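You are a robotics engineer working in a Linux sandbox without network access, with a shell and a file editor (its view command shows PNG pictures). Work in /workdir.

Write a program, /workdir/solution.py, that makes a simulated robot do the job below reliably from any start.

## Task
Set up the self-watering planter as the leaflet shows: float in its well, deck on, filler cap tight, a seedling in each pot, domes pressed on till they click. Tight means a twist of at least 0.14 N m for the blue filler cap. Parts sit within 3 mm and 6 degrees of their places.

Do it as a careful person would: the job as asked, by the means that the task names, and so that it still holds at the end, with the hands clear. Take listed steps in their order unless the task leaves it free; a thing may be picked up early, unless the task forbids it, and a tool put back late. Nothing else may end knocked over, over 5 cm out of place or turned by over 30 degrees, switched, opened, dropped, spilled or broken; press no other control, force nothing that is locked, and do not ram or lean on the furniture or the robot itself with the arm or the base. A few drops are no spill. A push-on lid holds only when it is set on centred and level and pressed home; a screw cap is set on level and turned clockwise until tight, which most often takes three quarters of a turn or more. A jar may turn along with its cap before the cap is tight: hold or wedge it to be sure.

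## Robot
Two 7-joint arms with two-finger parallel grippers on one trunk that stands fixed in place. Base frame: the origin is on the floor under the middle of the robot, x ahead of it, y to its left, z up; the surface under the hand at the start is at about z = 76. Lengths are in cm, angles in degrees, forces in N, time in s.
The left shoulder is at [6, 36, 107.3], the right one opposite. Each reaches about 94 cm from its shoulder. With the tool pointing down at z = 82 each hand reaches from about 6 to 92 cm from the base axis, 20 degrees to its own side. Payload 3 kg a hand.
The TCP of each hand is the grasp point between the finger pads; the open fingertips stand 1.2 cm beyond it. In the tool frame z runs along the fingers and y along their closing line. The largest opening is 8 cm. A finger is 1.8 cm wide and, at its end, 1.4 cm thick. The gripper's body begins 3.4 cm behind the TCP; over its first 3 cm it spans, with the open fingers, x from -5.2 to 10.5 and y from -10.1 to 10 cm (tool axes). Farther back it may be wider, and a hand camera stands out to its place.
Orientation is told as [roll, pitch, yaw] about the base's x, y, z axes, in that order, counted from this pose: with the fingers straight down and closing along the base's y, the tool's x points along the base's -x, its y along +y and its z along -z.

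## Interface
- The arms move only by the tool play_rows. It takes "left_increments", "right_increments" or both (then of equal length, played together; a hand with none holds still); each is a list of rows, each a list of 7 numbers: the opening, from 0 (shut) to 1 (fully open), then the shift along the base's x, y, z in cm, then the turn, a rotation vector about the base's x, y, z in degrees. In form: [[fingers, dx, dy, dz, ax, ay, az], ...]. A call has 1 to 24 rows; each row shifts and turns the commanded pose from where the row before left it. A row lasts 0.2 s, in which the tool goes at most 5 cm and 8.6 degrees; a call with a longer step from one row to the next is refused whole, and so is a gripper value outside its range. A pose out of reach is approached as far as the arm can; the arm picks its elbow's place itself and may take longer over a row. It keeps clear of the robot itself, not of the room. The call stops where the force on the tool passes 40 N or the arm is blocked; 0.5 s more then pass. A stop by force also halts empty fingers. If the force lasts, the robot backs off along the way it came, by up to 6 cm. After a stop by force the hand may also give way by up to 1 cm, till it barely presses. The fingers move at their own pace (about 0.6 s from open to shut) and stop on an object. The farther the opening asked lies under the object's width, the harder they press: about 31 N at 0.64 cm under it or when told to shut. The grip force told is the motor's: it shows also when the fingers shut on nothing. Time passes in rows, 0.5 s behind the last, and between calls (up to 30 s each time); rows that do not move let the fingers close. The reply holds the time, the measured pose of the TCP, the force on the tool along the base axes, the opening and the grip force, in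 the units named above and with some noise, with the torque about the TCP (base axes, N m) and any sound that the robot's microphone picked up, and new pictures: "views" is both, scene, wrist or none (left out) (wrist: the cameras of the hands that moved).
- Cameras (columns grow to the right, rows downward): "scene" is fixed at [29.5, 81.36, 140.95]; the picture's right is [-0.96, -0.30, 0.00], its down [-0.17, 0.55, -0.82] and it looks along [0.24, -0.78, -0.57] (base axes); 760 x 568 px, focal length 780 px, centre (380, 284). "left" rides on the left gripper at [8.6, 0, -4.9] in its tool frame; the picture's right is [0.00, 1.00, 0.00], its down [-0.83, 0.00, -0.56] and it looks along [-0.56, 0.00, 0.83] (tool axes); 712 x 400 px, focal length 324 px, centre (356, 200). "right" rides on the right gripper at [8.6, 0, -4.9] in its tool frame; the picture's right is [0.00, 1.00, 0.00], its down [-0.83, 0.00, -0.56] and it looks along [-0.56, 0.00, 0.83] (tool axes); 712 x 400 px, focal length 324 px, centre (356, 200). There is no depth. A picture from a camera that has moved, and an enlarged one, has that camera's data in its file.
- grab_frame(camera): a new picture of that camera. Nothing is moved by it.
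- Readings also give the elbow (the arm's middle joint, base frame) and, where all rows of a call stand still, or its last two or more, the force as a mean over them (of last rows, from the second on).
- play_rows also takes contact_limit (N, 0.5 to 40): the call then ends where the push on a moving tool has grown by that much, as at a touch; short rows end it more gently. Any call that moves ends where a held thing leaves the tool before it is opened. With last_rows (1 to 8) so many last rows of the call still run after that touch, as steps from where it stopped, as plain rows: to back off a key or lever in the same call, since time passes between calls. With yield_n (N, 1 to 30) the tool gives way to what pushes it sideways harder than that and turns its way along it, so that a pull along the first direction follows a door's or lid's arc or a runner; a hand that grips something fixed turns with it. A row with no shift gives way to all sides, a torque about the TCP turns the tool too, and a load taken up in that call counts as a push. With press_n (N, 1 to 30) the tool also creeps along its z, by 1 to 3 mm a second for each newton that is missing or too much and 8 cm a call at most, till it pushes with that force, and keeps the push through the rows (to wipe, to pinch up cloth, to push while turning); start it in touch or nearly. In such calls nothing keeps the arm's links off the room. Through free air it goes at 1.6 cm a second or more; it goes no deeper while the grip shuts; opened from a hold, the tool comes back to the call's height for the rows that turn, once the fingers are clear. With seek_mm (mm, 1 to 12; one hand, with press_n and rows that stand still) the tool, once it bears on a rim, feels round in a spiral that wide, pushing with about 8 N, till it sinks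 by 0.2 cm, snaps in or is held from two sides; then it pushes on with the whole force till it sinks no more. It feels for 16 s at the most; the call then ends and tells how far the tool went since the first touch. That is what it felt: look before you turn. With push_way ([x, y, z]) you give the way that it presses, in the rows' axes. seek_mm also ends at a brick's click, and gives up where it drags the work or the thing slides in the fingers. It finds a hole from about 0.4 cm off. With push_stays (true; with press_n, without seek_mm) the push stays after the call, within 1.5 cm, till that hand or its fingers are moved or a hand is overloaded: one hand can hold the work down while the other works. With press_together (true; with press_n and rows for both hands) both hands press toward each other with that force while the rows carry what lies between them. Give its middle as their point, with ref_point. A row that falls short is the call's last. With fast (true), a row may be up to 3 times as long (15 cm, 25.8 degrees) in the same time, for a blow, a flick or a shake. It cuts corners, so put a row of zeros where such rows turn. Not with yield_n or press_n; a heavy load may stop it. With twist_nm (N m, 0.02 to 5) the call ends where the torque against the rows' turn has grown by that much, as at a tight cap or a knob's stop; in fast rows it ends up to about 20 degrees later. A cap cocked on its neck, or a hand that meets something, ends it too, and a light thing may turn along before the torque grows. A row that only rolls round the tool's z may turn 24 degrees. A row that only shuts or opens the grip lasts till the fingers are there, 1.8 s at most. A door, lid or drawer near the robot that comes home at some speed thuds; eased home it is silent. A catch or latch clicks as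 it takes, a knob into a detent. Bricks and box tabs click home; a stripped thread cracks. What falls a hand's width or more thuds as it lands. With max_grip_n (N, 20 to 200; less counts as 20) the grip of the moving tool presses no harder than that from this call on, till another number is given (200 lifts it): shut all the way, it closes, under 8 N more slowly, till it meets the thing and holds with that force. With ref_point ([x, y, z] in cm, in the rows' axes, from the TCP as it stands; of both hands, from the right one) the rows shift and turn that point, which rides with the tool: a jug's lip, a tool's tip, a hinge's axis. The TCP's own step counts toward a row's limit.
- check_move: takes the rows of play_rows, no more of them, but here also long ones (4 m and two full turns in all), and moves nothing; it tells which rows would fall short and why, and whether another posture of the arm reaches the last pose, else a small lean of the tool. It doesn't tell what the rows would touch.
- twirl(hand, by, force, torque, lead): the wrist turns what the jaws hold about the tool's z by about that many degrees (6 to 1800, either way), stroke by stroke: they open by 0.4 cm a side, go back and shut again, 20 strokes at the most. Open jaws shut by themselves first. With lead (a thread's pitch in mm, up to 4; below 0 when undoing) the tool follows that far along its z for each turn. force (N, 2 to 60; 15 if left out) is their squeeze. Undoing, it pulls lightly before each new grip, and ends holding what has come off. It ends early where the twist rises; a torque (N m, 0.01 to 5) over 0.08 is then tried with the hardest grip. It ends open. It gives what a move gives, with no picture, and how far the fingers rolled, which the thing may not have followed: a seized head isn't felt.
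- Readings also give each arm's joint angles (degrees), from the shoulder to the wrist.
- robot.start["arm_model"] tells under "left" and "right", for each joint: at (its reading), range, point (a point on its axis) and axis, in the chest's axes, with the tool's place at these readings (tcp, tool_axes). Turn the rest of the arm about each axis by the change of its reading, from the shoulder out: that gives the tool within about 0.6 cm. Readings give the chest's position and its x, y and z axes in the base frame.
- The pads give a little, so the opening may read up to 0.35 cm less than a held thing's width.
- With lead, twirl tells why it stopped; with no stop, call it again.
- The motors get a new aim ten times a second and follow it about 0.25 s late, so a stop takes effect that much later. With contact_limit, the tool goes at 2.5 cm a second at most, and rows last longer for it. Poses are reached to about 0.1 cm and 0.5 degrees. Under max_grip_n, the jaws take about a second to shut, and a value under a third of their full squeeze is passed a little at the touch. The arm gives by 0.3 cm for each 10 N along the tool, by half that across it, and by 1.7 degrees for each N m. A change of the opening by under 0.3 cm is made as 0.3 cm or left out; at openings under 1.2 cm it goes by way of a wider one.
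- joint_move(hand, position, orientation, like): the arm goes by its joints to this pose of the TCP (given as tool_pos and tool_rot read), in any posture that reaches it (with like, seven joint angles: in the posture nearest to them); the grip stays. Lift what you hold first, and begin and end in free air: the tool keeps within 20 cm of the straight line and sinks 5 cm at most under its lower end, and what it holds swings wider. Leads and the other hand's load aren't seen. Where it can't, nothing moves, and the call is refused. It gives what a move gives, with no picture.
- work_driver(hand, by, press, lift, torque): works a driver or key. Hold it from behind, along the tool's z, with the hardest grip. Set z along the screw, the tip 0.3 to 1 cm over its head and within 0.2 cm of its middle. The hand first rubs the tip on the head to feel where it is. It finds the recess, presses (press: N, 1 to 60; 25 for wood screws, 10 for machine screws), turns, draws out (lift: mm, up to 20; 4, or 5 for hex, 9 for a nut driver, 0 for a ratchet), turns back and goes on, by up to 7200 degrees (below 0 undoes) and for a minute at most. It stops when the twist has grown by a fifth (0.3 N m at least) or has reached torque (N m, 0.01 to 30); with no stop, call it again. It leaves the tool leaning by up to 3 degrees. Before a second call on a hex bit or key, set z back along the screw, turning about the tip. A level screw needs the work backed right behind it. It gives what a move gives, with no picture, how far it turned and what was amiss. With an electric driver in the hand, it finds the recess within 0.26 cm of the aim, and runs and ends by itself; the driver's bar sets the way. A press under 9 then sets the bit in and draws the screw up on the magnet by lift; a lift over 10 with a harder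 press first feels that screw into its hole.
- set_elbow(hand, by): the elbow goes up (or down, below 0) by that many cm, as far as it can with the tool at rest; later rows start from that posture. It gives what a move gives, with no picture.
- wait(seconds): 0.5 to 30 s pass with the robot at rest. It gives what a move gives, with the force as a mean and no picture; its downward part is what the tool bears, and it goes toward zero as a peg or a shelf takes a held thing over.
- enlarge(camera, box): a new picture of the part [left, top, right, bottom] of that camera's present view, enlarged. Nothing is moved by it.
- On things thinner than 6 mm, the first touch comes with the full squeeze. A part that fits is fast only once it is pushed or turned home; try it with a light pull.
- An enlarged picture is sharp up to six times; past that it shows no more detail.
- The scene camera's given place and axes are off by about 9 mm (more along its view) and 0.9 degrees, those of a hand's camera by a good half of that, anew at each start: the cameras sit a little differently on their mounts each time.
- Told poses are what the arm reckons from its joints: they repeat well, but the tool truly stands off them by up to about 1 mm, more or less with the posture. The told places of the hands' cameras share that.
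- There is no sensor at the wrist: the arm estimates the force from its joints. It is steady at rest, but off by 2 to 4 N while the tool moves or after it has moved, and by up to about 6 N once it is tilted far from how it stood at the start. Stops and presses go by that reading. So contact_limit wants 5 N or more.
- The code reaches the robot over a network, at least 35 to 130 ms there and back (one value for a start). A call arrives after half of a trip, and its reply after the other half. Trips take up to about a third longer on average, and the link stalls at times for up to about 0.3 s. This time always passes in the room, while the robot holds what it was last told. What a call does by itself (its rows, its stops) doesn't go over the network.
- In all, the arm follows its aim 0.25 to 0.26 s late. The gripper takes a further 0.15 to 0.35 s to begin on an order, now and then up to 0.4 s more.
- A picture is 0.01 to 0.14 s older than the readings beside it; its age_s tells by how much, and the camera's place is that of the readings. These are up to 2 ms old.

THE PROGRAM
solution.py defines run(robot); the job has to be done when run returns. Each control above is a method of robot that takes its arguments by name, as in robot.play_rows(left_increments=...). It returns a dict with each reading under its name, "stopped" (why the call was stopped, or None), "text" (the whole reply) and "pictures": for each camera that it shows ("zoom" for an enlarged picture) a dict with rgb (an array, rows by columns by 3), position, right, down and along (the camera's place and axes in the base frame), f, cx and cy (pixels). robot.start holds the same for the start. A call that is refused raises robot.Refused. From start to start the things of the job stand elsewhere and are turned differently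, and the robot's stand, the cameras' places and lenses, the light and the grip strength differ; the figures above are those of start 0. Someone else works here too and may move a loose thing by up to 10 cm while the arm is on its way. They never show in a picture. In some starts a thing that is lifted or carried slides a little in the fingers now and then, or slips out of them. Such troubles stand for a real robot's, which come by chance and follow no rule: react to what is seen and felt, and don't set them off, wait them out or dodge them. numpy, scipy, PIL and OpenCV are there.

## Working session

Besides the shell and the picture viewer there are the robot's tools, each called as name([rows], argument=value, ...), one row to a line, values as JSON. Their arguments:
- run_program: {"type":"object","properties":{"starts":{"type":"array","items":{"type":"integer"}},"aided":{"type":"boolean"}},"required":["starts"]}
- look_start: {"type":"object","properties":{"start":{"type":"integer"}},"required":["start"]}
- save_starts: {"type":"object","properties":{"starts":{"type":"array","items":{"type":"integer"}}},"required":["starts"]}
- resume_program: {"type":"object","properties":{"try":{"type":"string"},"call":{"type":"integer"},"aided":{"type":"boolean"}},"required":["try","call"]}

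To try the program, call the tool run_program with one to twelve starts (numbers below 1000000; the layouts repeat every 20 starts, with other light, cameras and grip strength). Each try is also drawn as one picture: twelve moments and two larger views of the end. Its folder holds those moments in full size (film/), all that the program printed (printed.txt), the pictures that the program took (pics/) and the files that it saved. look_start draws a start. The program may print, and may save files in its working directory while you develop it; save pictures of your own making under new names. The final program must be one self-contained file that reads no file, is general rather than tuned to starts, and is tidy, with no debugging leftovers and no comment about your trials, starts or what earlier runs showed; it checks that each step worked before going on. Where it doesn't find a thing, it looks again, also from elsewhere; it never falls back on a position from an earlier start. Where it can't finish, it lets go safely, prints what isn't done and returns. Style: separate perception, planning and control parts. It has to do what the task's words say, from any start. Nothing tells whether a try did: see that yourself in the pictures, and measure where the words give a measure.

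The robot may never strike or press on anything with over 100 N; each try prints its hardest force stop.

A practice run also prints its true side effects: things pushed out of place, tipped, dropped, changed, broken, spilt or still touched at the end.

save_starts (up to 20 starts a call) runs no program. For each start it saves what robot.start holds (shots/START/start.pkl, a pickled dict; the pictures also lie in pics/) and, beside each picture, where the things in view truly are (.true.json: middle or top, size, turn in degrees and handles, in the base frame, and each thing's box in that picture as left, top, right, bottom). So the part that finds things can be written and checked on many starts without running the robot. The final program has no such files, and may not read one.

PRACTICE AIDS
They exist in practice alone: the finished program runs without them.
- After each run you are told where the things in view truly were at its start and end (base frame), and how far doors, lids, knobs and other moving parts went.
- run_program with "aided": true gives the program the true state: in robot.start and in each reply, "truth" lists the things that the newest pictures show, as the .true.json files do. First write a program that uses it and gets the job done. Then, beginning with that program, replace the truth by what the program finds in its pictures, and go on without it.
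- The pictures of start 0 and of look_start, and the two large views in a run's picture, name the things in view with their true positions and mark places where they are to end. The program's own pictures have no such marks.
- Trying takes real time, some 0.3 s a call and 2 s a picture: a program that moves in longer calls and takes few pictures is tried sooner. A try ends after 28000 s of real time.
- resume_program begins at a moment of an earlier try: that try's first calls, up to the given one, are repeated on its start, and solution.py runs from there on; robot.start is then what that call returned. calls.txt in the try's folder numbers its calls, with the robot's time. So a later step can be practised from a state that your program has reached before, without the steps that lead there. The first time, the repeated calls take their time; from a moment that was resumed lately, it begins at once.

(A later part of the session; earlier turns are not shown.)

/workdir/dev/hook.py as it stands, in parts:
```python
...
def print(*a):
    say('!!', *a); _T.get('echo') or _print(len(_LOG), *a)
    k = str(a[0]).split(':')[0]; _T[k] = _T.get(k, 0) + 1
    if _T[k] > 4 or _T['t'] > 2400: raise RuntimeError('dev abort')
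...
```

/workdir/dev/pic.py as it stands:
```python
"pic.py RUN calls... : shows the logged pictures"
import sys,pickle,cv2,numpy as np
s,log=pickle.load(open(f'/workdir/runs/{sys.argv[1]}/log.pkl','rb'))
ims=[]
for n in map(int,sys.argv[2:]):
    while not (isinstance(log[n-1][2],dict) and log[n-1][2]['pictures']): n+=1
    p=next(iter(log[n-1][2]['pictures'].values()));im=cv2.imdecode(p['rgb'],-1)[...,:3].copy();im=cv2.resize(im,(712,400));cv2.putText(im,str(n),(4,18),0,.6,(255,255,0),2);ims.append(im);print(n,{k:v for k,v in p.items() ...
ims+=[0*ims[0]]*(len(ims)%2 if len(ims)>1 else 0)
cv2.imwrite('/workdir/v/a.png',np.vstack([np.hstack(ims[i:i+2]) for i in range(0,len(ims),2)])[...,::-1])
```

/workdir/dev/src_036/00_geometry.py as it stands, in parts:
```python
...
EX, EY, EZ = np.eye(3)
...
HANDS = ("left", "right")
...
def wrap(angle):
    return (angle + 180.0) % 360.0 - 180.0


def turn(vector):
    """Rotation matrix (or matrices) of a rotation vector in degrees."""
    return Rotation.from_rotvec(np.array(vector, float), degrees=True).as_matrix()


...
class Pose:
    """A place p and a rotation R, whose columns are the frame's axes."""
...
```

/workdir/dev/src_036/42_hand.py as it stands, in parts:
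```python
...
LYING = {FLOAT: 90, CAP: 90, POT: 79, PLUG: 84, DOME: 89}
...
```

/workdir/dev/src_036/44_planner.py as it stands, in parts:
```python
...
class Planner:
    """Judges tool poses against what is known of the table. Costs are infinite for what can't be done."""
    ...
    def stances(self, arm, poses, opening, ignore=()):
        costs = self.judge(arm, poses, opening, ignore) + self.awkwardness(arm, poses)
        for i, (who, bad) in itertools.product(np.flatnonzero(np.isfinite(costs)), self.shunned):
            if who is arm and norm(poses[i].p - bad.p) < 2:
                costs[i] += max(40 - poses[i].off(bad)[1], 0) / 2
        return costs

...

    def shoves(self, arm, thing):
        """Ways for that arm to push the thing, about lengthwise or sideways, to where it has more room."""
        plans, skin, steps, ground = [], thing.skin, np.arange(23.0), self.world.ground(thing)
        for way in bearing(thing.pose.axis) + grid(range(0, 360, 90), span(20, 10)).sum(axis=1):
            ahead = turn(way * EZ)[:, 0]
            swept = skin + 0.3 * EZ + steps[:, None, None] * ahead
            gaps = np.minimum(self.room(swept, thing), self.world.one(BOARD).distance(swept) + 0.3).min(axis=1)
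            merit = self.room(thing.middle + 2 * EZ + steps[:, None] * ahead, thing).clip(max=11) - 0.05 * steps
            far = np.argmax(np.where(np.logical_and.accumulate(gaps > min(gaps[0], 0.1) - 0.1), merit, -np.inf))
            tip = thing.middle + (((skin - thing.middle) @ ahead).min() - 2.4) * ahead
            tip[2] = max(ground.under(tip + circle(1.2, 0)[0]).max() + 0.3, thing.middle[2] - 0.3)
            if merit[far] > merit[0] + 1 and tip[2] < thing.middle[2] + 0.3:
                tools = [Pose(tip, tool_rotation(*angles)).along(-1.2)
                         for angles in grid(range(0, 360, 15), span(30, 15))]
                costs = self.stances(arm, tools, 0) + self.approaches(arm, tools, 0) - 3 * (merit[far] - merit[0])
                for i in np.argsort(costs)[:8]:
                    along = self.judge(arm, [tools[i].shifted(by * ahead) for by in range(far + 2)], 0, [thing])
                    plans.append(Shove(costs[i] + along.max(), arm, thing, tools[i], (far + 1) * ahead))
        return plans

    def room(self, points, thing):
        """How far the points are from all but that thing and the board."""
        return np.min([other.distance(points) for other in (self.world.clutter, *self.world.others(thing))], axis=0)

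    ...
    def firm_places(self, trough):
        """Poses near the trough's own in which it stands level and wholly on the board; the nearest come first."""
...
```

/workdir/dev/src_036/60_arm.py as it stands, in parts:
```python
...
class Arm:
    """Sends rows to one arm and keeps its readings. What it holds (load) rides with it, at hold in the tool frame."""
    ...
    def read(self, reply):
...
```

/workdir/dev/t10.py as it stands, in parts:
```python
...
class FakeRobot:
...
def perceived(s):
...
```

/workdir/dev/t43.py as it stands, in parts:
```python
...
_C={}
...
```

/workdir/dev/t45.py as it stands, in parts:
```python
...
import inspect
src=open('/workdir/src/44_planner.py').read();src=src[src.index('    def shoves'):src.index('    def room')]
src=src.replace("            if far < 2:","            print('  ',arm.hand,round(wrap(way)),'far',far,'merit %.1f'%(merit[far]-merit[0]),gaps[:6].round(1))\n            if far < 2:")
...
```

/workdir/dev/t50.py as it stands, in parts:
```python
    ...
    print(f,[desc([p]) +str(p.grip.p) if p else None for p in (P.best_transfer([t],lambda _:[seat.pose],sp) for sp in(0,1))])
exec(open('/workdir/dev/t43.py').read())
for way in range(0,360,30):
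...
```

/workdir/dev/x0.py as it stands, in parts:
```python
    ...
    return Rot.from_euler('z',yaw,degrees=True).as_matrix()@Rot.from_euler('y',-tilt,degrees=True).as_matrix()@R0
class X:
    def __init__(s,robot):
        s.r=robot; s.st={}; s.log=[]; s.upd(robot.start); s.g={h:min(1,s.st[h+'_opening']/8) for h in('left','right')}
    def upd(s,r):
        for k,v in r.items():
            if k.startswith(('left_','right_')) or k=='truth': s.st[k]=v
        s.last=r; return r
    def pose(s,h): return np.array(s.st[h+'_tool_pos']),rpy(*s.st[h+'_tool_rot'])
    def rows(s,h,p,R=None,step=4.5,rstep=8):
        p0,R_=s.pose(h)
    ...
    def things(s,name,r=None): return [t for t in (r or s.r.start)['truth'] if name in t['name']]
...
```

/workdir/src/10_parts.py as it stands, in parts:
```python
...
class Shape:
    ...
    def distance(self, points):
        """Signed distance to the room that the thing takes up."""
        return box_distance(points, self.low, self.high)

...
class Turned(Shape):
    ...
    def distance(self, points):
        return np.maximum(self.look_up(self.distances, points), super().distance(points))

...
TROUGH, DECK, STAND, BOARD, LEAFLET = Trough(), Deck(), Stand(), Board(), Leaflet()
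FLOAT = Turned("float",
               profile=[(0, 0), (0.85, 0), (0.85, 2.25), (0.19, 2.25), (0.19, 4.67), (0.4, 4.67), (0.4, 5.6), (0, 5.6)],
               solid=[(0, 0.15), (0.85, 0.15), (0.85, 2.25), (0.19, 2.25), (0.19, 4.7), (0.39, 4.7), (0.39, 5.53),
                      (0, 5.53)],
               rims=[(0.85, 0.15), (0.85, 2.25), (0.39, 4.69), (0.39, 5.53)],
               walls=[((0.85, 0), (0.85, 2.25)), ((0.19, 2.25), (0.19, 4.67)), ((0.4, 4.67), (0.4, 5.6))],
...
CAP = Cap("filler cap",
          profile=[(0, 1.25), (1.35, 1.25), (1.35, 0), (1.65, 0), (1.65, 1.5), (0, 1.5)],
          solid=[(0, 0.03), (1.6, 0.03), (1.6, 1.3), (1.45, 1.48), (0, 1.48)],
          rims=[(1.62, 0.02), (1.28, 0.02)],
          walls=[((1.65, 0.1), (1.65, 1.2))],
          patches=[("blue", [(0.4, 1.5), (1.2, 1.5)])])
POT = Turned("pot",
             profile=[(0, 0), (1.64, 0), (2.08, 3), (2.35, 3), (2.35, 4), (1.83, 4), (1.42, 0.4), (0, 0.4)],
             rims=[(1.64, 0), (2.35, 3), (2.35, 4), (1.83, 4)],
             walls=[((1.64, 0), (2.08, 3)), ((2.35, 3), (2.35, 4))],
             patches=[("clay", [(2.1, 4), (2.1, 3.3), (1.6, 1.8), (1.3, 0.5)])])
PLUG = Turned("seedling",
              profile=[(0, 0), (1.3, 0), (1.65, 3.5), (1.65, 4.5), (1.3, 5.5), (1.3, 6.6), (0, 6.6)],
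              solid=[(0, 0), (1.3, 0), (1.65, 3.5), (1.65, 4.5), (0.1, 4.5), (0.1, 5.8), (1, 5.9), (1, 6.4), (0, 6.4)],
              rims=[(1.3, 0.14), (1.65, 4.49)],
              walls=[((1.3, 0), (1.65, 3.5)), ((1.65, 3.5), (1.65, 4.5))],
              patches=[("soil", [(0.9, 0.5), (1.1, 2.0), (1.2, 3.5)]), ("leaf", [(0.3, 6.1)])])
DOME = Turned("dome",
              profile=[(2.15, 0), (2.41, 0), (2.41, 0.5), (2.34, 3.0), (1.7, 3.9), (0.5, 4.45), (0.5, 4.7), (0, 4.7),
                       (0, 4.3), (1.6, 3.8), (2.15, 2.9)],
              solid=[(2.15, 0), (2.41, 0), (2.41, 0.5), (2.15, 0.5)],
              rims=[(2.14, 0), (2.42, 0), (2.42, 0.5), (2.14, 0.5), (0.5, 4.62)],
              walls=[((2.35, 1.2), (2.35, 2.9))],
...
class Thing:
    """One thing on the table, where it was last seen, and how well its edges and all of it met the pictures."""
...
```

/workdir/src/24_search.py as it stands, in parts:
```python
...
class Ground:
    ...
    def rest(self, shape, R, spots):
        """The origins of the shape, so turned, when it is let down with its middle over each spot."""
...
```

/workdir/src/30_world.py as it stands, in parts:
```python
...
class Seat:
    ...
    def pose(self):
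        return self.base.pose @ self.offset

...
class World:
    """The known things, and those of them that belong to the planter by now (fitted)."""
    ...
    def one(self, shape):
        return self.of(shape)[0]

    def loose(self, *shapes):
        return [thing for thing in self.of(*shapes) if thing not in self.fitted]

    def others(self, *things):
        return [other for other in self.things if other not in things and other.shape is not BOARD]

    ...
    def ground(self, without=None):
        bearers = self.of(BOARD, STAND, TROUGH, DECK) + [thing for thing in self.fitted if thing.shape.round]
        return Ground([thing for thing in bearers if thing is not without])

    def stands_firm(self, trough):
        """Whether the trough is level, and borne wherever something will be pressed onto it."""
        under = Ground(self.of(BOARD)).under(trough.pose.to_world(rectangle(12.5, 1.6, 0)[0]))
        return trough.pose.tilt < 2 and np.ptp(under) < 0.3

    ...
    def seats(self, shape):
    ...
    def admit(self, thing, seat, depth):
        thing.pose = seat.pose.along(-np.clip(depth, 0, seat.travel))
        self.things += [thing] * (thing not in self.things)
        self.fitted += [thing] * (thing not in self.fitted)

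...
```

View /workdir/runs/037_start3/film.png

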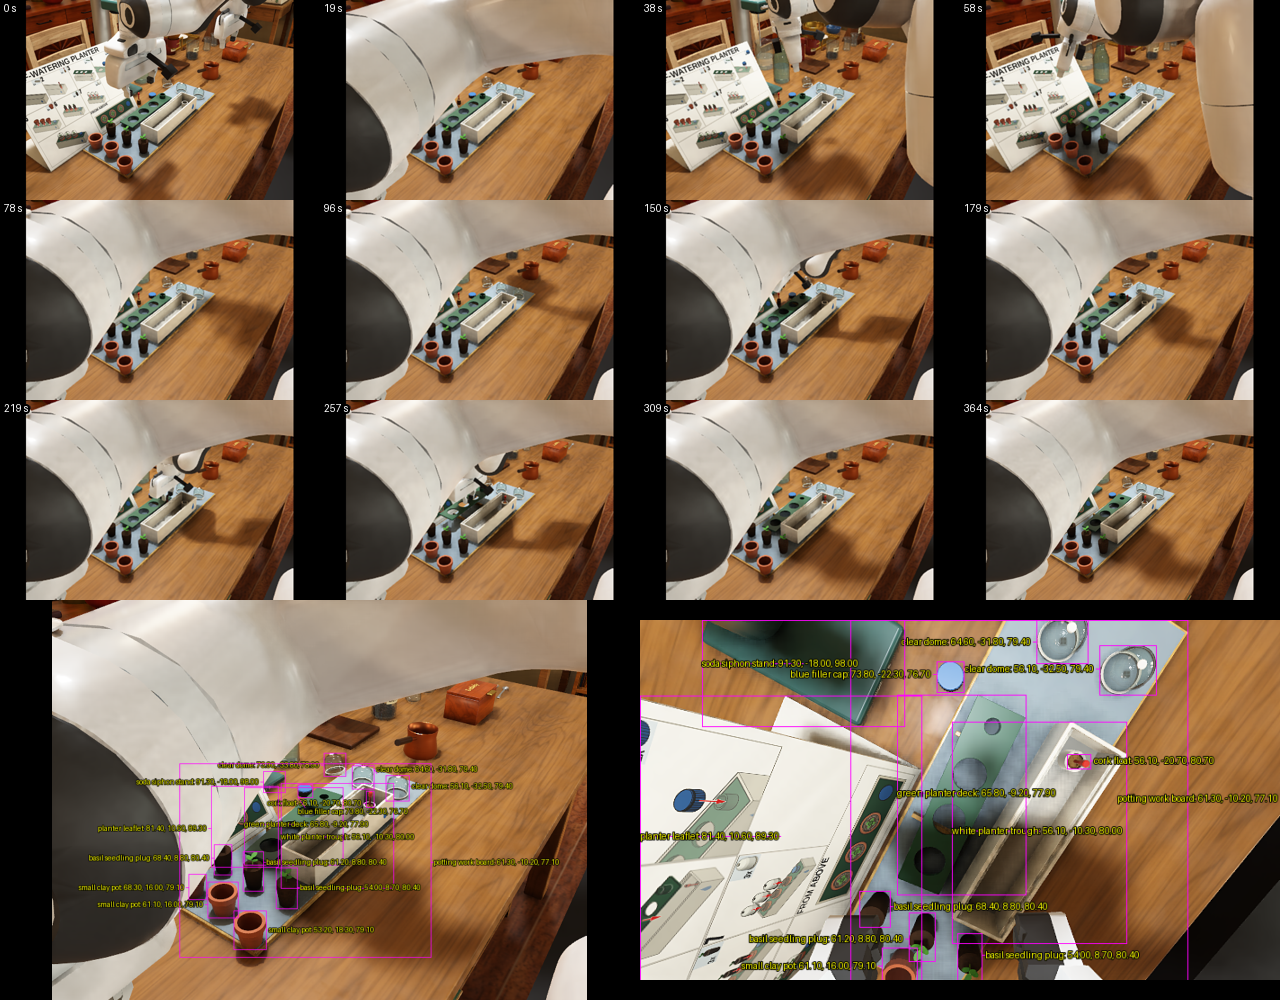

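```bash
cd /workdir && python dev/pic.py 037_start0 627 631 635 639 >/dev/null; grep -n "seedling" runs/037_start0/trace.txt | tail -12 | cut -c1-220; cat dev/t43.py; cat dev/replay.py
```

```text
194: 1087 670 !! To put seedling 3 in: no seedling can be grasped.
195: 1106 680   seen_in seedling False [(0.1, 0.21, [-0.04, 0.03, -0.03], 0.2), (0.1, 0.2, [-0.45, 0.16, 0.27], 3.1)]
196: 1106 680   parts seedling [([66.0, 20.0, 78.6], 0.48, 91), ([53.7, 13.6, 89.0], 0.29, 108)] doubt
197: 1123 692   accept parts seedling True s0.49 [66.05 20.06 78.64]  err[-0.05  0.06 -0.06] tilt 85.1/84
198: 1123 692 !! To put seedling 3 in: no seedling can be grasped.
199: 1142 702   seen_in seedling False [(0.09, 0.17, [0.0, 0.01, 0.0], 0.1), (0.13, 0.26, [-0.82, 0.29, 0.66], 7.7)]
200: 1142 702   parts seedling [([66.0, 20.1, 78.7], 0.45, 83), ([53.7, 13.6, 89.0], 0.28, 108), ([53.7, 7.2, 88.9], 0.25, 108)] doubt
201: 1157 711   seen_in seedling False [(0.09, 0.16, [-0.01, 0.03, 0.01], 0.1), (0.15, 0.35, [-0.5, 0.3, 0.64], 10.3)]
202: 1157 711   parts seedling [([66.0, 20.1, 78.8], 0.46, 79)] doubt
203: 1173 723   accept parts seedling True s0.47 [66.09 20.   78.57]  err[-0.01 -0.   -0.13] tilt 89.0/84
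204: 1173 723 !! To put seedling 3 in: no seedling can be grasped.
213:<run_path>.Lost: no seedling can be grasped
"Monte-Carlo of dropped parts: t43.py seed0 seed1 [shape]"
import sys
A=sys.argv[1:];sys.argv=['x']
exec(open('/workdir/dev/t10.py').read())
import copy
WORLDS=[1,2,3,4,5,6,7,9,10,11,12,14,15,16,17]
TILTS={FLOAT:[90,90,90,0],CAP:[0,180,180,90],POT:[79,79,180,0],PLUG:[84,84,84,0],DOME:[89,152,0]}
_C={}
def case(seed,only=None):
    rng=np.random.default_rng(seed);s=WORLDS[rng.integers(len(WORLDS))]
    if s not in _C: _C[s]=(perceived(s),FakeRobot(s))
    W0,r=_C[s];W=World();W.clutter=W0.clutter;W.things=[Thing(t.shape,t.pose) for t in W0.things]
    P=Planner(W,[Arm(r,h) for h in HANDS]);tr=W.one(TROUGH)
    if not W.stands_firm(tr): tr.pose=P.firm_places(tr)[0]
    W.fitted=[tr];W.level=tr.pose.p[2]
    order=[(FLOAT,0),(DECK,0),(CAP,0)]+[(sh,i) for sh in(POT,PLUG,DOME) for i in range(3)]
    k=[0,2,3,4,5,6,7,8,9,10,11,0,2][rng.integers(13)]
    for sh,i in order[:k]:
        t=W.loose(sh)[rng.integers(len(W.loose(sh)))]
        if sh is DECK: W.things.append(Thing(STAND,t.pose))
        W.admit(t,W.seats(sh)[i],0.6)
    sh,i=order[k];seat=W.seats(sh)[i];t=W.loose(sh)[rng.integers(len(W.loose(sh)))];g=W.ground(t)
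    if only and sh.name[:2] not in only: return None
    p0=t.pose.p
    for _ in range(500):
        u=rng.random();xy=(p0+u*(seat.pose.p-p0))[:2]+rng.normal(size=2)*4.5
        tilt=TILTS[sh][rng.integers(len(TILTS[sh]))];R=turn(rng.random()*360*EZ)@turn(tilt*EY)
        t.pose=Pose(g.rest(sh,R,xy[None])[0],R);sk=t.skin
        if any(o.distance(sk).min()<-0.02 for o in W.others(t)): continue
        if W.clutter.distance(sk).min()<0: continue
        low=sk[sk[:,2]<sk[:,2].min()+0.4]
        if (low[:,2]-g.under(low)>0.6).mean()>0.25: continue
        if any(o.shape.round and norm((o.middle-t.middle)[:2])<o.shape.radius+.5 for o in W.others(t)): continue
        return s,W,P,r,seat,t
def solve(W,P,r,seat,t):
    j=Job.__new__(Job);j.world,j.planner=W,P
    class M: arms=P.arms
    j.mover=M;out=[]
    class H:
        def take(s,p):
            gi=[k for k,v in globals().items() if isinstance(v,dict) and k.isupper() and any(p.grips is g or isinstance(g,(list,tuple)) and p.grips in g for g in v.values())]
            out.append(f'{p.thing.pose.tilt:.0f}>{p.goal.tilt:.0f}'+('' if p.thing is t else ' '+p.thing.name)+(f' w{p.grips.width}' if p.grips is not GRIPS.get(p.thing.shape) else '')+f' c{p.cost:.0f}');s.p=p
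        def shove(s,p):
            out.append(f'shove {p.shift.round()} c{p.cost:.0f}');q=p.thing;q.pose=Pose(W.ground(q).rest(q.shape,q.pose.R,(q.middle+p.shift*(1-.5/norm(p.shift)))[None,:2])[0],q.pose.R)
        def put_aside(s,arm,goals):
            q=s.p.thing;q.pose=goals[0]
            if 45<q.pose.tilt<120:
                R=turn(np.degrees(np.arctan2(q.pose.axis[1],q.pose.axis[0]))*EZ)@turn(LYING[q.shape]*EY);q.pose=Pose(W.ground(q).rest(q.shape,R,q.middle[None,:2])[0],R)
            if q.pose.tilt<45: q.pose=Pose(W.ground(q).rest(q.shape,np.eye(3),q.pose.p[None,:2])[0])
    j.handler=H();old=W.loose
    W.loose=lambda *sh:[x for x in old(*sh) if x is t or x.shape is not t.shape or len(sh)>1]
    try: j.take_for(seat);return True,out
    except Trouble: return False,out
if A and A[0].lstrip('@').split(',')[0].isdigit():
  for seed in (map(int,A[0][1:].split(',')) if A[0][0]=='@' else range(int(A[0]),int(A[1]))):
    c=case(seed,A[2:] or None)
    if not c: continue
    s,W,P,r,seat,t=c;t0=time.time();sk=t.skin
    near=sorted((round(float(o.distance(sk).min()),1),o.name) for o in W.others(t) if o.shape is not STAND)[:2]
    head=f'{seed} w{s} {t.name} t{t.pose.tilt:.0f} {t.middle.round(1)} {"ONPLANTER " if W.is_on_planter(t) else ""}{near} cl{W.clutter.distance(sk).min():.0f}'
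    ok,out=solve(W,P,r,seat,t)
    print('ok  ' if ok else 'FAIL',head,'|',' ; '.join(out),'%.0fs'%(time.time()-t0),flush=True)
"replay.py RUN [own] [calls...] : runs the program against a logged try; draws the last fit made after each given call"
import sys,glob,os,pickle
os.environ['OMP_NUM_THREADS']='1';os.environ['OPENBLAS_NUM_THREADS']='1'
RUN=sorted(glob.glob(f'/workdir/runs/{sys.argv[1]}*'))[0];ARG=sys.argv[2:]
if 'own' in ARG: ARG.remove('own');exec(compile(open(RUN+'/solution.py').read(),'sol','exec'))
else:
    for _f in sorted(glob.glob('/workdir/src/[0-9]*.py'))+['/workdir/dev/hook.py']: exec(compile(open(_f).read(),_f,'exec'))
_s=open('/workdir/dev/lib.py').read();exec(_s[_s.index('def draw'):])
WANT=[int(a) for a in ARG if a.isdigit()];FITS={};STATE={}
class End(BaseException): pass
class Replay:
    class Refused(Exception): pass
    def __init__(s): s.start,s.log=pickle.load(open(RUN+'/log.pkl','rb'));s.i=0
    def __getattr__(s,name):
        def call(**k):
            if s.i>=len(s.log) or (WANT and s.i>=max(WANT)): raise End
            while s.log[s.i][0]!=name or (name=='play_rows' and set(k)!=set(s.log[s.i][1])):
                if name=='check_move': return dict(text='every row is in reach')
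                if name=='play_rows' and s.log[s.i][0]!='check_move' and not (s.log[s.i][0]=='play_rows' and len(s.log[s.i][1])==1): _LOG.append(None) if 0 else 0;return s.last
                s.i+=1;_LOG.append(('skip',))
                if s.i>=len(s.log): raise End
            r=s.log[s.i][2];s.i+=1
            if isinstance(r,str): raise s.Refused(r)
            if 'left_tool_pos' in r: s.last=r
            return {**r,'pictures':{c:{**p,'rgb':cv2.imdecode(p['rgb'],-1)} for c,p in r['pictures'].items()}}
        return call
def keep(r,s,*b):
    if len(_LOG) in WANT: FITS.setdefault((len(_LOG),s.shape.name,id(s.views[-1]),len(s.views)),[]).append((r,s.views,[Thing(o.shape,o.pose) for o in s.others]))
after(Search,'fitted',keep)
after(Job,'__init__',lambda r,s,*a:STATE.update(job=s))
_T['echo']=True
if 'quiet' in ARG: _print=lambda *a:None
try: _run(Spy(Replay()))
except (End,RuntimeError): pass
import builtins;print=builtins.print
def overlays():
    ims=[]
    for k,c in FITS.items():
        t,vs,oth=max(c,key=lambda c:c[0].score)
        if len(vs)==1 or 'all' in ARG:
            for v in vs[-2:]:
                im=draw(v,[t],oth);cv2.putText(im,f'{k[0]} {k[1]} s{t.score:.2f} m{t.match:.2f} t{t.pose.tilt:.0f}',(4,16),0,.55,(255,255,0),2);ims.append(im)
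    return ims
if WANT and sys.argv[0].endswith('replay.py'): save(overlays(),2,1 if len(FITS)<7 else .8)
```

View /workdir/v/a.png

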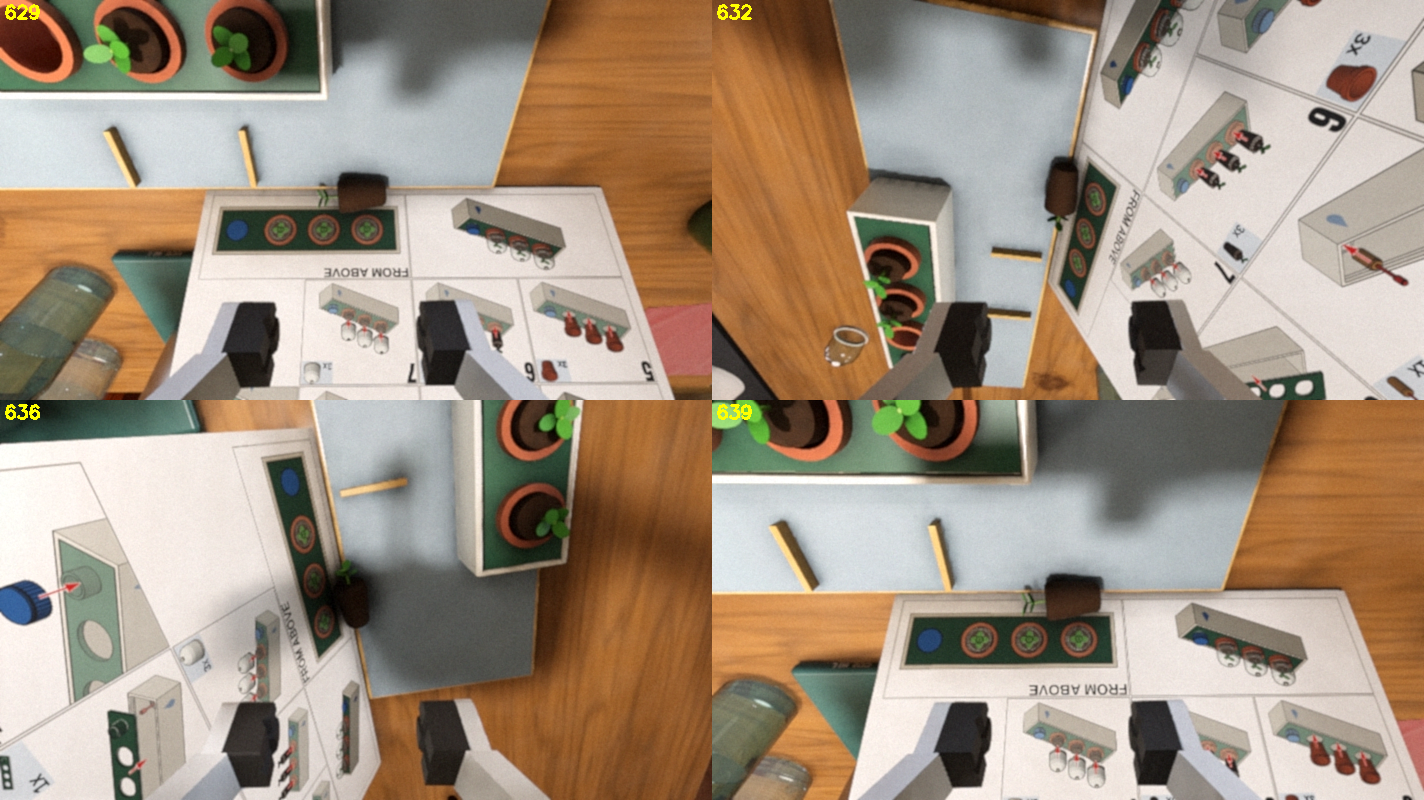

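```bash
cd /workdir && sed -n 253,300p src/10_parts.py; cat > dev/t78.py <<'E'
"seedling at the leaflet's foot"
import sys
B=sys.argv[1:];sys.argv=['x'];exec(open('/workdir/dev/t43.py').read())
def staged(s,k):
    if s not in _C: _C[s]=(perceived(s),FakeRobot(s))
    W0,r=_C[s];W=World();W.clutter=W0.clutter;W.things=[Thing(t.shape,t.pose) for t in W0.things]
    P=Planner(W,[Arm(r,h) for h in HANDS]);tr=W.one(TROUGH)
    if not W.stands_firm(tr): tr.pose=P.firm_places(tr)[0]
    W.fitted=[tr];W.level=tr.pose.p[2]
    order=[(FLOAT,0),(DECK,0),(CAP,0)]+[(sh,i) for sh in(POT,PLUG,DOME) for i in range(3)]
    for sh,i in order[:k]:
        t=W.loose(sh)[0]
        if sh is DECK: W.things.append(Thing(STAND,t.pose))
        W.admit(t,W.seats(sh)[i],0.6)
    sh,i=order[k];return W,P,r,W.seats(sh)[i],W.loose(sh)[0]
def rolled(W,t,y,way,to):
    "lying along y, rolled in x till it meets something"
    g=W.ground(t);R=turn(way*EZ)@turn(LYING[t.shape]*EY);b=W.one(BOARD).middle;last=None
    for x in np.arange(0,12,.05):
        t.pose=Pose(g.rest(t.shape,R,np.array([[b[0]+4+to*x,b[1]+y]]))[0],R)
        if any(o.distance(t.skin).min()<0 for o in W.others(t)): break
        last=t.pose
    t.pose=last or t.pose;return last
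if B and B[0]=='one':
  W,P,r,seat,t=staged(7,8);rolled(W,t,15,-90,1);print(t.middle,W.one(BOARD).middle)
  src=open('/workdir/src/44_planner.py').read();src=src[src.index('    def shoves'):src.index('    def room')]
  src=src.replace("            if merit[far] >","            print('  ',arm.hand,round(wrap(way)),'far',far,'merit %.1f'%(merit[far]-merit[0]),gaps[:8].round(1),tip)\n            if merit[far] >")
  src=src.replace("                for i in np.argsort","                print('      ok stances',np.isfinite(self.stances(arm,tools,0)).sum(),'appr',np.isfinite(costs).sum())\n                for i in np.argsort")
  exec('class X:\n'+src);Planner.shoves=X.shoves
  print([round(p.cost,1) for p in P.shoves(P.arms[0],t)])
E
python dev/t78.py one
```

```text
CAP = Cap("filler cap",
          profile=[(0, 1.25), (1.35, 1.25), (1.35, 0), (1.65, 0), (1.65, 1.5), (0, 1.5)],
          solid=[(0, 0.03), (1.6, 0.03), (1.6, 1.3), (1.45, 1.48), (0, 1.48)],
          rims=[(1.62, 0.02), (1.28, 0.02)],
          walls=[((1.65, 0.1), (1.65, 1.2))],
          patches=[("blue", [(0.4, 1.5), (1.2, 1.5)])])
POT = Turned("pot",
             profile=[(0, 0), (1.64, 0), (2.08, 3), (2.35, 3), (2.35, 4), (1.83, 4), (1.42, 0.4), (0, 0.4)],
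             rims=[(1.64, 0), (2.35, 3), (2.35, 4), (1.83, 4)],
             walls=[((1.64, 0), (2.08, 3)), ((2.35, 3), (2.35, 4))],
             patches=[("clay", [(2.1, 4), (2.1, 3.3), (1.6, 1.8), (1.3, 0.5)])])
PLUG = Turned("seedling",
              profile=[(0, 0), (1.3, 0), (1.65, 3.5), (1.65, 4.5), (1.3, 5.5), (1.3, 6.6), (0, 6.6)],
              solid=[(0, 0), (1.3, 0), (1.65, 3.5), (1.65, 4.5), (0.1, 4.5), (0.1, 5.8), (1, 5.9), (1, 6.4), (0, 6.4)],
              rims=[(1.3, 0.14), (1.65, 4.49)],
              walls=[((1.3, 0), (1.65, 3.5)), ((1.65, 3.5), (1.65, 4.5))],
              patches=[("soil", [(0.9, 0.5), (1.1, 2.0), (1.2, 3.5)]), ("leaf", [(0.3, 6.1)])])
DOME = Turned("dome",
              profile=[(2.15, 0), (2.41, 0), (2.41, 0.5), (2.34, 3.0), (1.7, 3.9), (0.5, 4.45), (0.5, 4.7), (0, 4.7),
                       (0, 4.3), (1.6, 3.8), (2.15, 2.9)],
              solid=[(2.15, 0), (2.41, 0), (2.41, 0.5), (2.15, 0.5)],
              rims=[(2.14, 0), (2.42, 0), (2.42, 0.5), (2.14, 0.5), (0.5, 4.62)],
              walls=[((2.35, 1.2), (2.35, 2.9))],
              patches=[("white line", [(2.25, 0.25)]), ("white line", [(0.1, 4.6)])])


class Thing:
    """One thing on the table, where it was last seen, and how well its edges and all of it met the pictures."""

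    def __init__(self, shape, pose):
        self.shape, self.pose = shape, pose
        self.match = self.score = 0.0

    @property
    def name(self):
        return self.shape.name

    @property
    def certainty(self):
        """For a thing that was expected here: good edges will do, as shadow and glare upset colours."""
        return max(self.score, self.match - 0.08)

    @property
    def middle(self):
        return self.pose.to_world(self.shape.middle)

    @property
    def skin(self):
[66.19 24.83 78.71] [56.79  9.83 76.51]
   left -110 far 5 merit 1.2 [ 0.2  0.5  0.6  0.6  0.6  0.4 -0.2 -0.3] [68.22 30.41 78.41]
      ok stances 0 appr 0
   left -100 far 5 merit 0.5 [ 0.2  0.3  0.5  0.6  0.6  0.1 -0.2 -0.3] [67.21 30.63 78.41]
   left -90 far 0 merit 0.0 [ 0.2  0.2  0.2  0.2  0.2  0.1 -0.   0. ] [66.19 30.64 78.41]
   left -80 far 0 merit 0.0 [ 0.2  0.  -0.1 -0.3 -0.4 -0.6 -0.7 -0.9] [65.16 30.63 78.41]
   left -70 far 0 merit 0.0 [ 0.2 -0.1 -0.4 -0.7 -1.  -1.3 -1.5 -1.8] [64.15 30.41 78.41]
   left -20 far 0 merit 0.0 [ 0.2 -0.6 -1.4 -2.2 -2.7 -3.1 -3.6 -3.8] [61.73 26.45 78.41]
   left -10 far 0 merit 0.0 [ 0.2 -0.7 -1.5 -2.2 -2.8 -3.2 -3.7 -4. ] [62.01 25.57 78.41]
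   left 0 far 0 merit 0.0 [ 0.2 -0.7 -1.5 -2.2 -2.9 -3.2 -3.7 -4.1] [62.18 24.83 78.41]
   left 10 far 0 merit 0.0 [ 0.2 -0.7 -1.5 -2.2 -2.8 -3.2 -3.7 -4. ] [62.02 24.09 78.41]
   left 20 far 0 merit 0.0 [ 0.2 -0.6 -1.4 -2.2 -2.7 -3.1 -3.6 -3.8] [61.75 23.21 78.41]
   left 70 far 0 merit 0.0 [ 0.2 -0.1 -0.4 -0.7 -1.  -1.3 -1.6 -1.9] [64.16 19.25 78.41]
   left 80 far 0 merit 0.0 [ 0.2  0.  -0.1 -0.3 -0.4 -0.6 -0.7 -0.9] [65.16 19.03 78.41]
   left 90 far 0 merit 0.0 [0.2 0.2 0.2 0.2 0.2 0.2 0.2 0.2] [66.19 19.01 78.41]
   left 100 far 22 merit 2.1 [0.2 0.3 0.5 0.6 0.6 0.6 0.5 0.5] [67.21 19.03 78.41]
      ok stances 0 appr 0
   left 110 far 22 merit 5.4 [0.2 0.5 0.6 0.6 0.6 0.6 0.5 0.5] [68.22 19.25 78.41]
      ok stances 0 appr 0
   left 160 far 22 merit 5.4 [0.2 0.6 0.6 0.6 0.6 0.5 0.5 0.5] [70.63 23.21 78.41]
      ok stances 0 appr 0
   left 170 far 5 merit 3.7 [0.2 0.6 0.6 0.6 0.6 0.5 0.5 0.5] [70.36 24.09 78.41]
      ok stances 0 appr 0
   left -180 far 5 merit 3.4 [0.2 0.6 0.6 0.6 0.6 0.6 0.5 0.5] [70.2  24.83 78.41]
      ok stances 0 appr 0
   left -170 far 5 merit 3.3 [0.2 0.6 0.6 0.6 0.6 0.6 0.6 0.5] [70.36 25.57 78.41]
      ok stances 0 appr 0
   left -160 far 5 merit 3.5 [0.2 0.6 0.6 0.6 0.6 0.6 0.6 0.6] [70.64 26.45 78.41]
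      ok stances 0 appr 0
[np.float64(inf), np.float64(inf), np.float64(inf), np.float64(inf), np.float64(inf), np.float64(inf), np.float64(inf), np.float64(inf), np.float64(inf), np.float64(inf), np.float64(inf), np.float64(inf), np.float64(inf), np.float64(inf), np.float64(inf), np.float64(inf), np.float64(inf), np.float64(inf), np.float64(inf), np.float64(inf), np.float64(inf), np.float64(inf), np.float64(inf), np.float64(inf), np.float64(inf), np.float64(inf), np.float64(inf), np.float64(inf), np.float64(inf), np.float64(inf), np.float64(inf), np.float64(inf), np.float64(inf), np.float64(inf), np.float64(inf), np.float64(inf), np.float64(inf), np.float64(inf), np.float64(inf), np.float64(inf), np.float64(inf), np.float64(inf), np.float64(inf), np.float64(inf), np.float64(inf), np.float64(inf), np.float64(inf), np.float64(inf), np.float64(inf), np.float64(inf), np.float64(inf), np.float64(inf), np.float64(inf), np.float64(inf), np.float64(inf), np.float64(inf), np.float64(inf), np.float64(inf), np.float64(inf), np.float64(inf), np.float64(inf), np.float64(inf), np.float64(inf), np.float64(inf)]
```

```bash
cd /workdir && cat src/00_geometry.py | sed -n 1,154p; cat src/60_arm.py
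```

```text
"""Set up the self-watering planter: float, deck, filler cap, pots, seedlings, domes.

Parts of this file, in order: geometry, part models, perception, planning, control, the job.
Lengths are in cm, angles in degrees, forces in N, all in the robot's base frame unless said otherwise.
"""
import itertools
import re
from contextlib import contextmanager
from functools import partial

import cv2
import numpy as np
from scipy import ndimage
from scipy.linalg import block_diag
from scipy.spatial.transform import Rotation

# ======================================================================================================
# Geometry
# ======================================================================================================

EX, EY, EZ = np.eye(3)
TOOL_DOWN = np.diag([-1.0, 1.0, -1.0])
HANDS = ("left", "right")
SIDE = {"left": 1, "right": -1}


def norm(v, axis=-1):
    return np.linalg.norm(v, axis=axis)


def unit(v):
    v = np.asarray(v, float)
    return v / np.maximum(norm(v), 1e-9)[..., None]


def wrap(angle):
    return (angle + 180.0) % 360.0 - 180.0


def turn(vector):
    """Rotation matrix (or matrices) of a rotation vector in degrees."""
    return Rotation.from_rotvec(np.array(vector, float), degrees=True).as_matrix()


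def turn_vector(matrix):
    return Rotation.from_matrix(matrix).as_rotvec(degrees=True)


def angle_between(a, b):
    return np.degrees(np.arccos(np.clip(np.sum(unit(a) * unit(b), axis=-1), -1, 1)))


def bearing(v):
    """The way that a vector points, seen from above."""
    return np.degrees(np.arctan2(v[..., 1], v[..., 0]))


def swing(a, b):
    """The shortest rotation vector that takes direction a to direction b."""
    axis = np.cross(a, b) + 1e-9 * EX
    return unit(axis) * angle_between(a, b)[..., None]


def tilted(tilt, way):
    """The rotation that tilts z by that much toward that bearing."""
    return turn(way * EZ) @ turn(tilt * EY)


def tool_rotation(yaw, lean=0.0):
    """Tool pointing down, turned by yaw; a positive lean lowers the camera's side."""
    return turn(yaw * EZ) @ turn(-lean * EY) @ TOOL_DOWN


def grid(*axes):
    return np.stack(np.meshgrid(*axes, indexing="ij"), axis=-1).reshape(-1, len(axes)).astype(float)


def span(half, step):
    """Evenly spaced values around zero."""
    n = int(round(half / step))
    return np.arange(-n, n + 1) * step


def box_distance(points, low, high):
    d = np.maximum(np.asarray(low, np.float32) - points, points - np.asarray(high, np.float32))
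    return norm(np.maximum(d, 0)) + np.minimum(d.max(axis=-1), 0)


class Pose:
    """A place p and a rotation R, whose columns are the frame's axes."""

    def __init__(self, p=(0, 0, 0), R=None):
        self.p = np.array(p, float)
        self.R = np.eye(3) if R is None else np.array(R, float)

    def __matmul__(self, other):
        return Pose(self.p + self.R @ other.p, self.R @ other.R)

    def inverse(self):
        return Pose(-self.R.T @ self.p, self.R.T)

    def rigid(self):
        """Rid of rounding errors, which would grow where poses are worked out of one another again and again."""
        return Pose(self.p, turn(turn_vector(self.R)))

    def to_world(self, points):
        return np.asarray(points) @ self.R.T + self.p

    def to_local(self, points):
        return (np.asarray(points) - self.p) @ self.R

    def shifted(self, by):
        return Pose(self.p + by, self.R)

    def along(self, distance):
        """Shifted along its own z."""
        return self.shifted(distance * self.axis)

    def aligned(self, axis):
        """Turned the shortest way till its z has that direction."""
        return Pose(self.p, turn(swing(self.axis, axis)) @ self.R)

    def off(self, other):
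        """The distance and the angle to another pose."""
        return norm(self.p - other.p), norm(turn_vector(self.R @ other.R.T))

    def at_height(self, z):
        return Pose([self.p[0], self.p[1], z], self.R)

    @property
    def axis(self):
        return self.R[:, 2]

    @property
    def tilt(self):
        return float(angle_between(self.axis, EZ))

    @property
    def yaw(self):
        return bearing(self.R[:, 0])


class Trouble(Exception):
    """A step went wrong in a way that a new look and a new try may mend."""


class Lost(Trouble):
    """A thing isn't where it was thought to be."""

    def __init__(self, thing, message):
        super().__init__(message)
        self.thing = thing


# ======================================================================================================
# Control: one arm, its gripper and its camera
# ======================================================================================================

class Arm:
    """Sends rows to one arm and keeps its readings. What it holds (load) rides with it, at hold in the tool frame."""

    GRIP_N, MOST_ROWS = 20, 24

    def __init__(self, robot, hand):
        self.robot, self.hand = robot, hand
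        self.kinematics, self.camera = Kinematics(hand, robot.start), Camera()
        self.load = self.hold = self.grips = None
        self.snaps, self.attempts, self.leaning = 0, 0, False
        self.read(robot.start)
        self.order = min(self.opening, 8.0)
        self.lens = View(self.camera, robot.start["pictures"][hand], self.pose, self.opening)
        self.eye = self.pose.inverse() @ self.lens.told
        self.home = Pose([35, 54 * SIDE[hand], 108], TOOL_DOWN)
        self.bulk_at_home = self.kinematics.bulk(self.kinematics.joints(self.home)[None])[0]

    def read(self, reply):
        R = Rotation.from_euler("xyz", reply[f"{self.hand}_tool_rot"], degrees=True).as_matrix()
        self.pose = Pose(reply[f"{self.hand}_tool_pos"], R @ TOOL_DOWN)
        self.opening = reply[f"{self.hand}_opening"]
        self.force = np.array(reply[f"{self.hand}_contact_force"])
        self.joints = np.array(reply[f"{self.hand}_joint angles"])
        if self.load:
            self.load.pose = self.pose @ self.hold

    def call(self, control, **arguments):
        try:
            reply = getattr(self.robot, control)(**arguments)
        except self.robot.Refused as refusal:
            raise Trouble(f"{control} was refused: {refusal}") from refusal
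        self.read(reply)
        self.snaps += "snap" in str(reply.get("heard"))
        return reply

    def rows(self, poses):
        return [[self.order / 8, *map(float, b.p - a.p), *map(float, turn_vector(b.R @ a.R.T))]
                for a, b in zip([self.pose] + poses, poses)]

    def play(self, poses, **options):
        """Moves through the poses, a row for each; returns the last reply."""
        rows = self.rows(poses)
        for first in range(0, len(rows), self.MOST_ROWS):
            reply = self.call("play_rows", **{f"{self.hand}_increments": rows[first:first + self.MOST_ROWS]}, **options)
            was_leaning, self.leaning = self.leaning, "leant on" in reply["text"]
            if self.leaning and not was_leaning:
                raise Trouble(f"the {self.hand} arm brushed against something")
            if reply["stopped"]:
                break
        if self.load and reply["stopped"]:
            self.call("wait", seconds=1.0)
        if self.load and self.opening < self.grips.width / 2 - 0.1:
            load, self.load = self.load, None
            raise Lost(load, f"the {load.name} slipped out of the fingers")
        return reply

    def path(self, waypoints, step, turn_step, eased=False):
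        return [pose for a, b in zip([self.pose] + waypoints, waypoints)
                for pose in self.kinematics.between(a, b, step, turn_step, eased)]

    def can_follow(self, waypoints):
        """Asks the robot whether it reaches all along that way from its present posture."""
        rows = self.rows(self.path(waypoints, 40, 50))
        try:
            return "every row is in reach" in self.robot.check_move(**{f"{self.hand}_increments": rows})["text"]
        except self.robot.Refused:
            return False

    def follow(self, waypoints, step=4.8):
        """Moves through free air. After a push the arm aims deeper than it stands, so a miss is made up for."""
        goal = waypoints[-1]
        reply = self.play(self.path(waypoints, step, 8.3, eased=True) + [goal])
        if not reply["stopped"] and 0.4 < self.pose.off(goal)[0] < 2.5:
            reply = self.play(self.path([goal], step, 8.3) + [goal])
        if reply["stopped"] or self.pose.off(goal)[0] > 1.0:
            raise Trouble(f"the {self.hand} arm did not get where it should: {reply['stopped'] or 'it fell short'}")

    def wound_up(self, by):
        """Whether a joint stands that far from the posture that the plans reckon with."""
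        return abs(self.joints - self.kinematics.joints(self.pose)).max() > by

    def unwind(self):
        orientation = Rotation.from_matrix(self.pose.R @ TOOL_DOWN).as_euler("xyz", degrees=True)
        self.call("joint_move", hand=self.hand, position=self.pose.p.tolist(), orientation=orientation.tolist(),
                  like=self.kinematics.joints(self.pose).tolist())

    def settle(self, pose):
        """Goes to a pose close by, and corrects what is left."""
        self.follow([pose], 2.0)
        for _ in range(2):
            if np.any(np.greater(self.pose.off(pose), (0.025, 0.15))):
                self.follow([pose])

    def feel(self, *stages, limit=6.0):
        """Moves through (pose, cm a row) stages till the tool touches something; returns the reply."""
        poses = [self.pose]
        for pose, step in stages:
            poses += self.kinematics.between(poses[-1], pose, step, 3.0)
        return self.play(poses[1:], contact_limit=limit)

    def press(self, force, rows=6, **options):
        return self.play([self.pose] * rows, press_n=force, **options)

    def twirl(self, by, torque, pitch):
        """Turns what lies between the fingers; returns how far they rolled, and whether it came to bear that torque."""
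        text = self.call("twirl", hand=self.hand, by=by, force=25, torque=torque, lead=pitch)["text"]
        self.order = self.opening
        rolled = re.search(r"fingers rolled: -?([\d.]+)", text)
        return float(rolled[1]) if rolled else 0.0, "torque asked" in text

    def open_to(self, opening):
        self.order = opening
        self.play([self.pose] * 2, max_grip_n=self.GRIP_N)

    def aimed(self, point, yaw, lean, distance):
        """The tool pose at which the camera looks at the point from that distance."""
        R = tool_rotation(yaw, lean)
        return Pose(point - R @ self.eye.along(distance).p, R)

    def look(self, points=None):
        """A picture of all that the camera sees, or an enlarged one of the given points."""
        if points is None:
            reply = self.robot.grab_frame(camera=self.hand)
        else:
            size = self.lens.size
            pixels = self.lens.pixels((self.pose @ self.eye @ self.camera.mount).to_local(points)).clip(0, size)
            half = size / 2 * np.clip(np.max(np.ptp(pixels, axis=0) / size) * 1.1, 1 / 6, 0.995)
            centre = np.clip((pixels.min(axis=0) + pixels.max(axis=0)) / 2, half, size - half)
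            reply = self.robot.enlarge(camera=self.hand, box=[*map(float, centre - half), *map(float, centre + half)])
        return View(self.camera, next(iter(reply["pictures"].values())), self.pose, self.opening)
```

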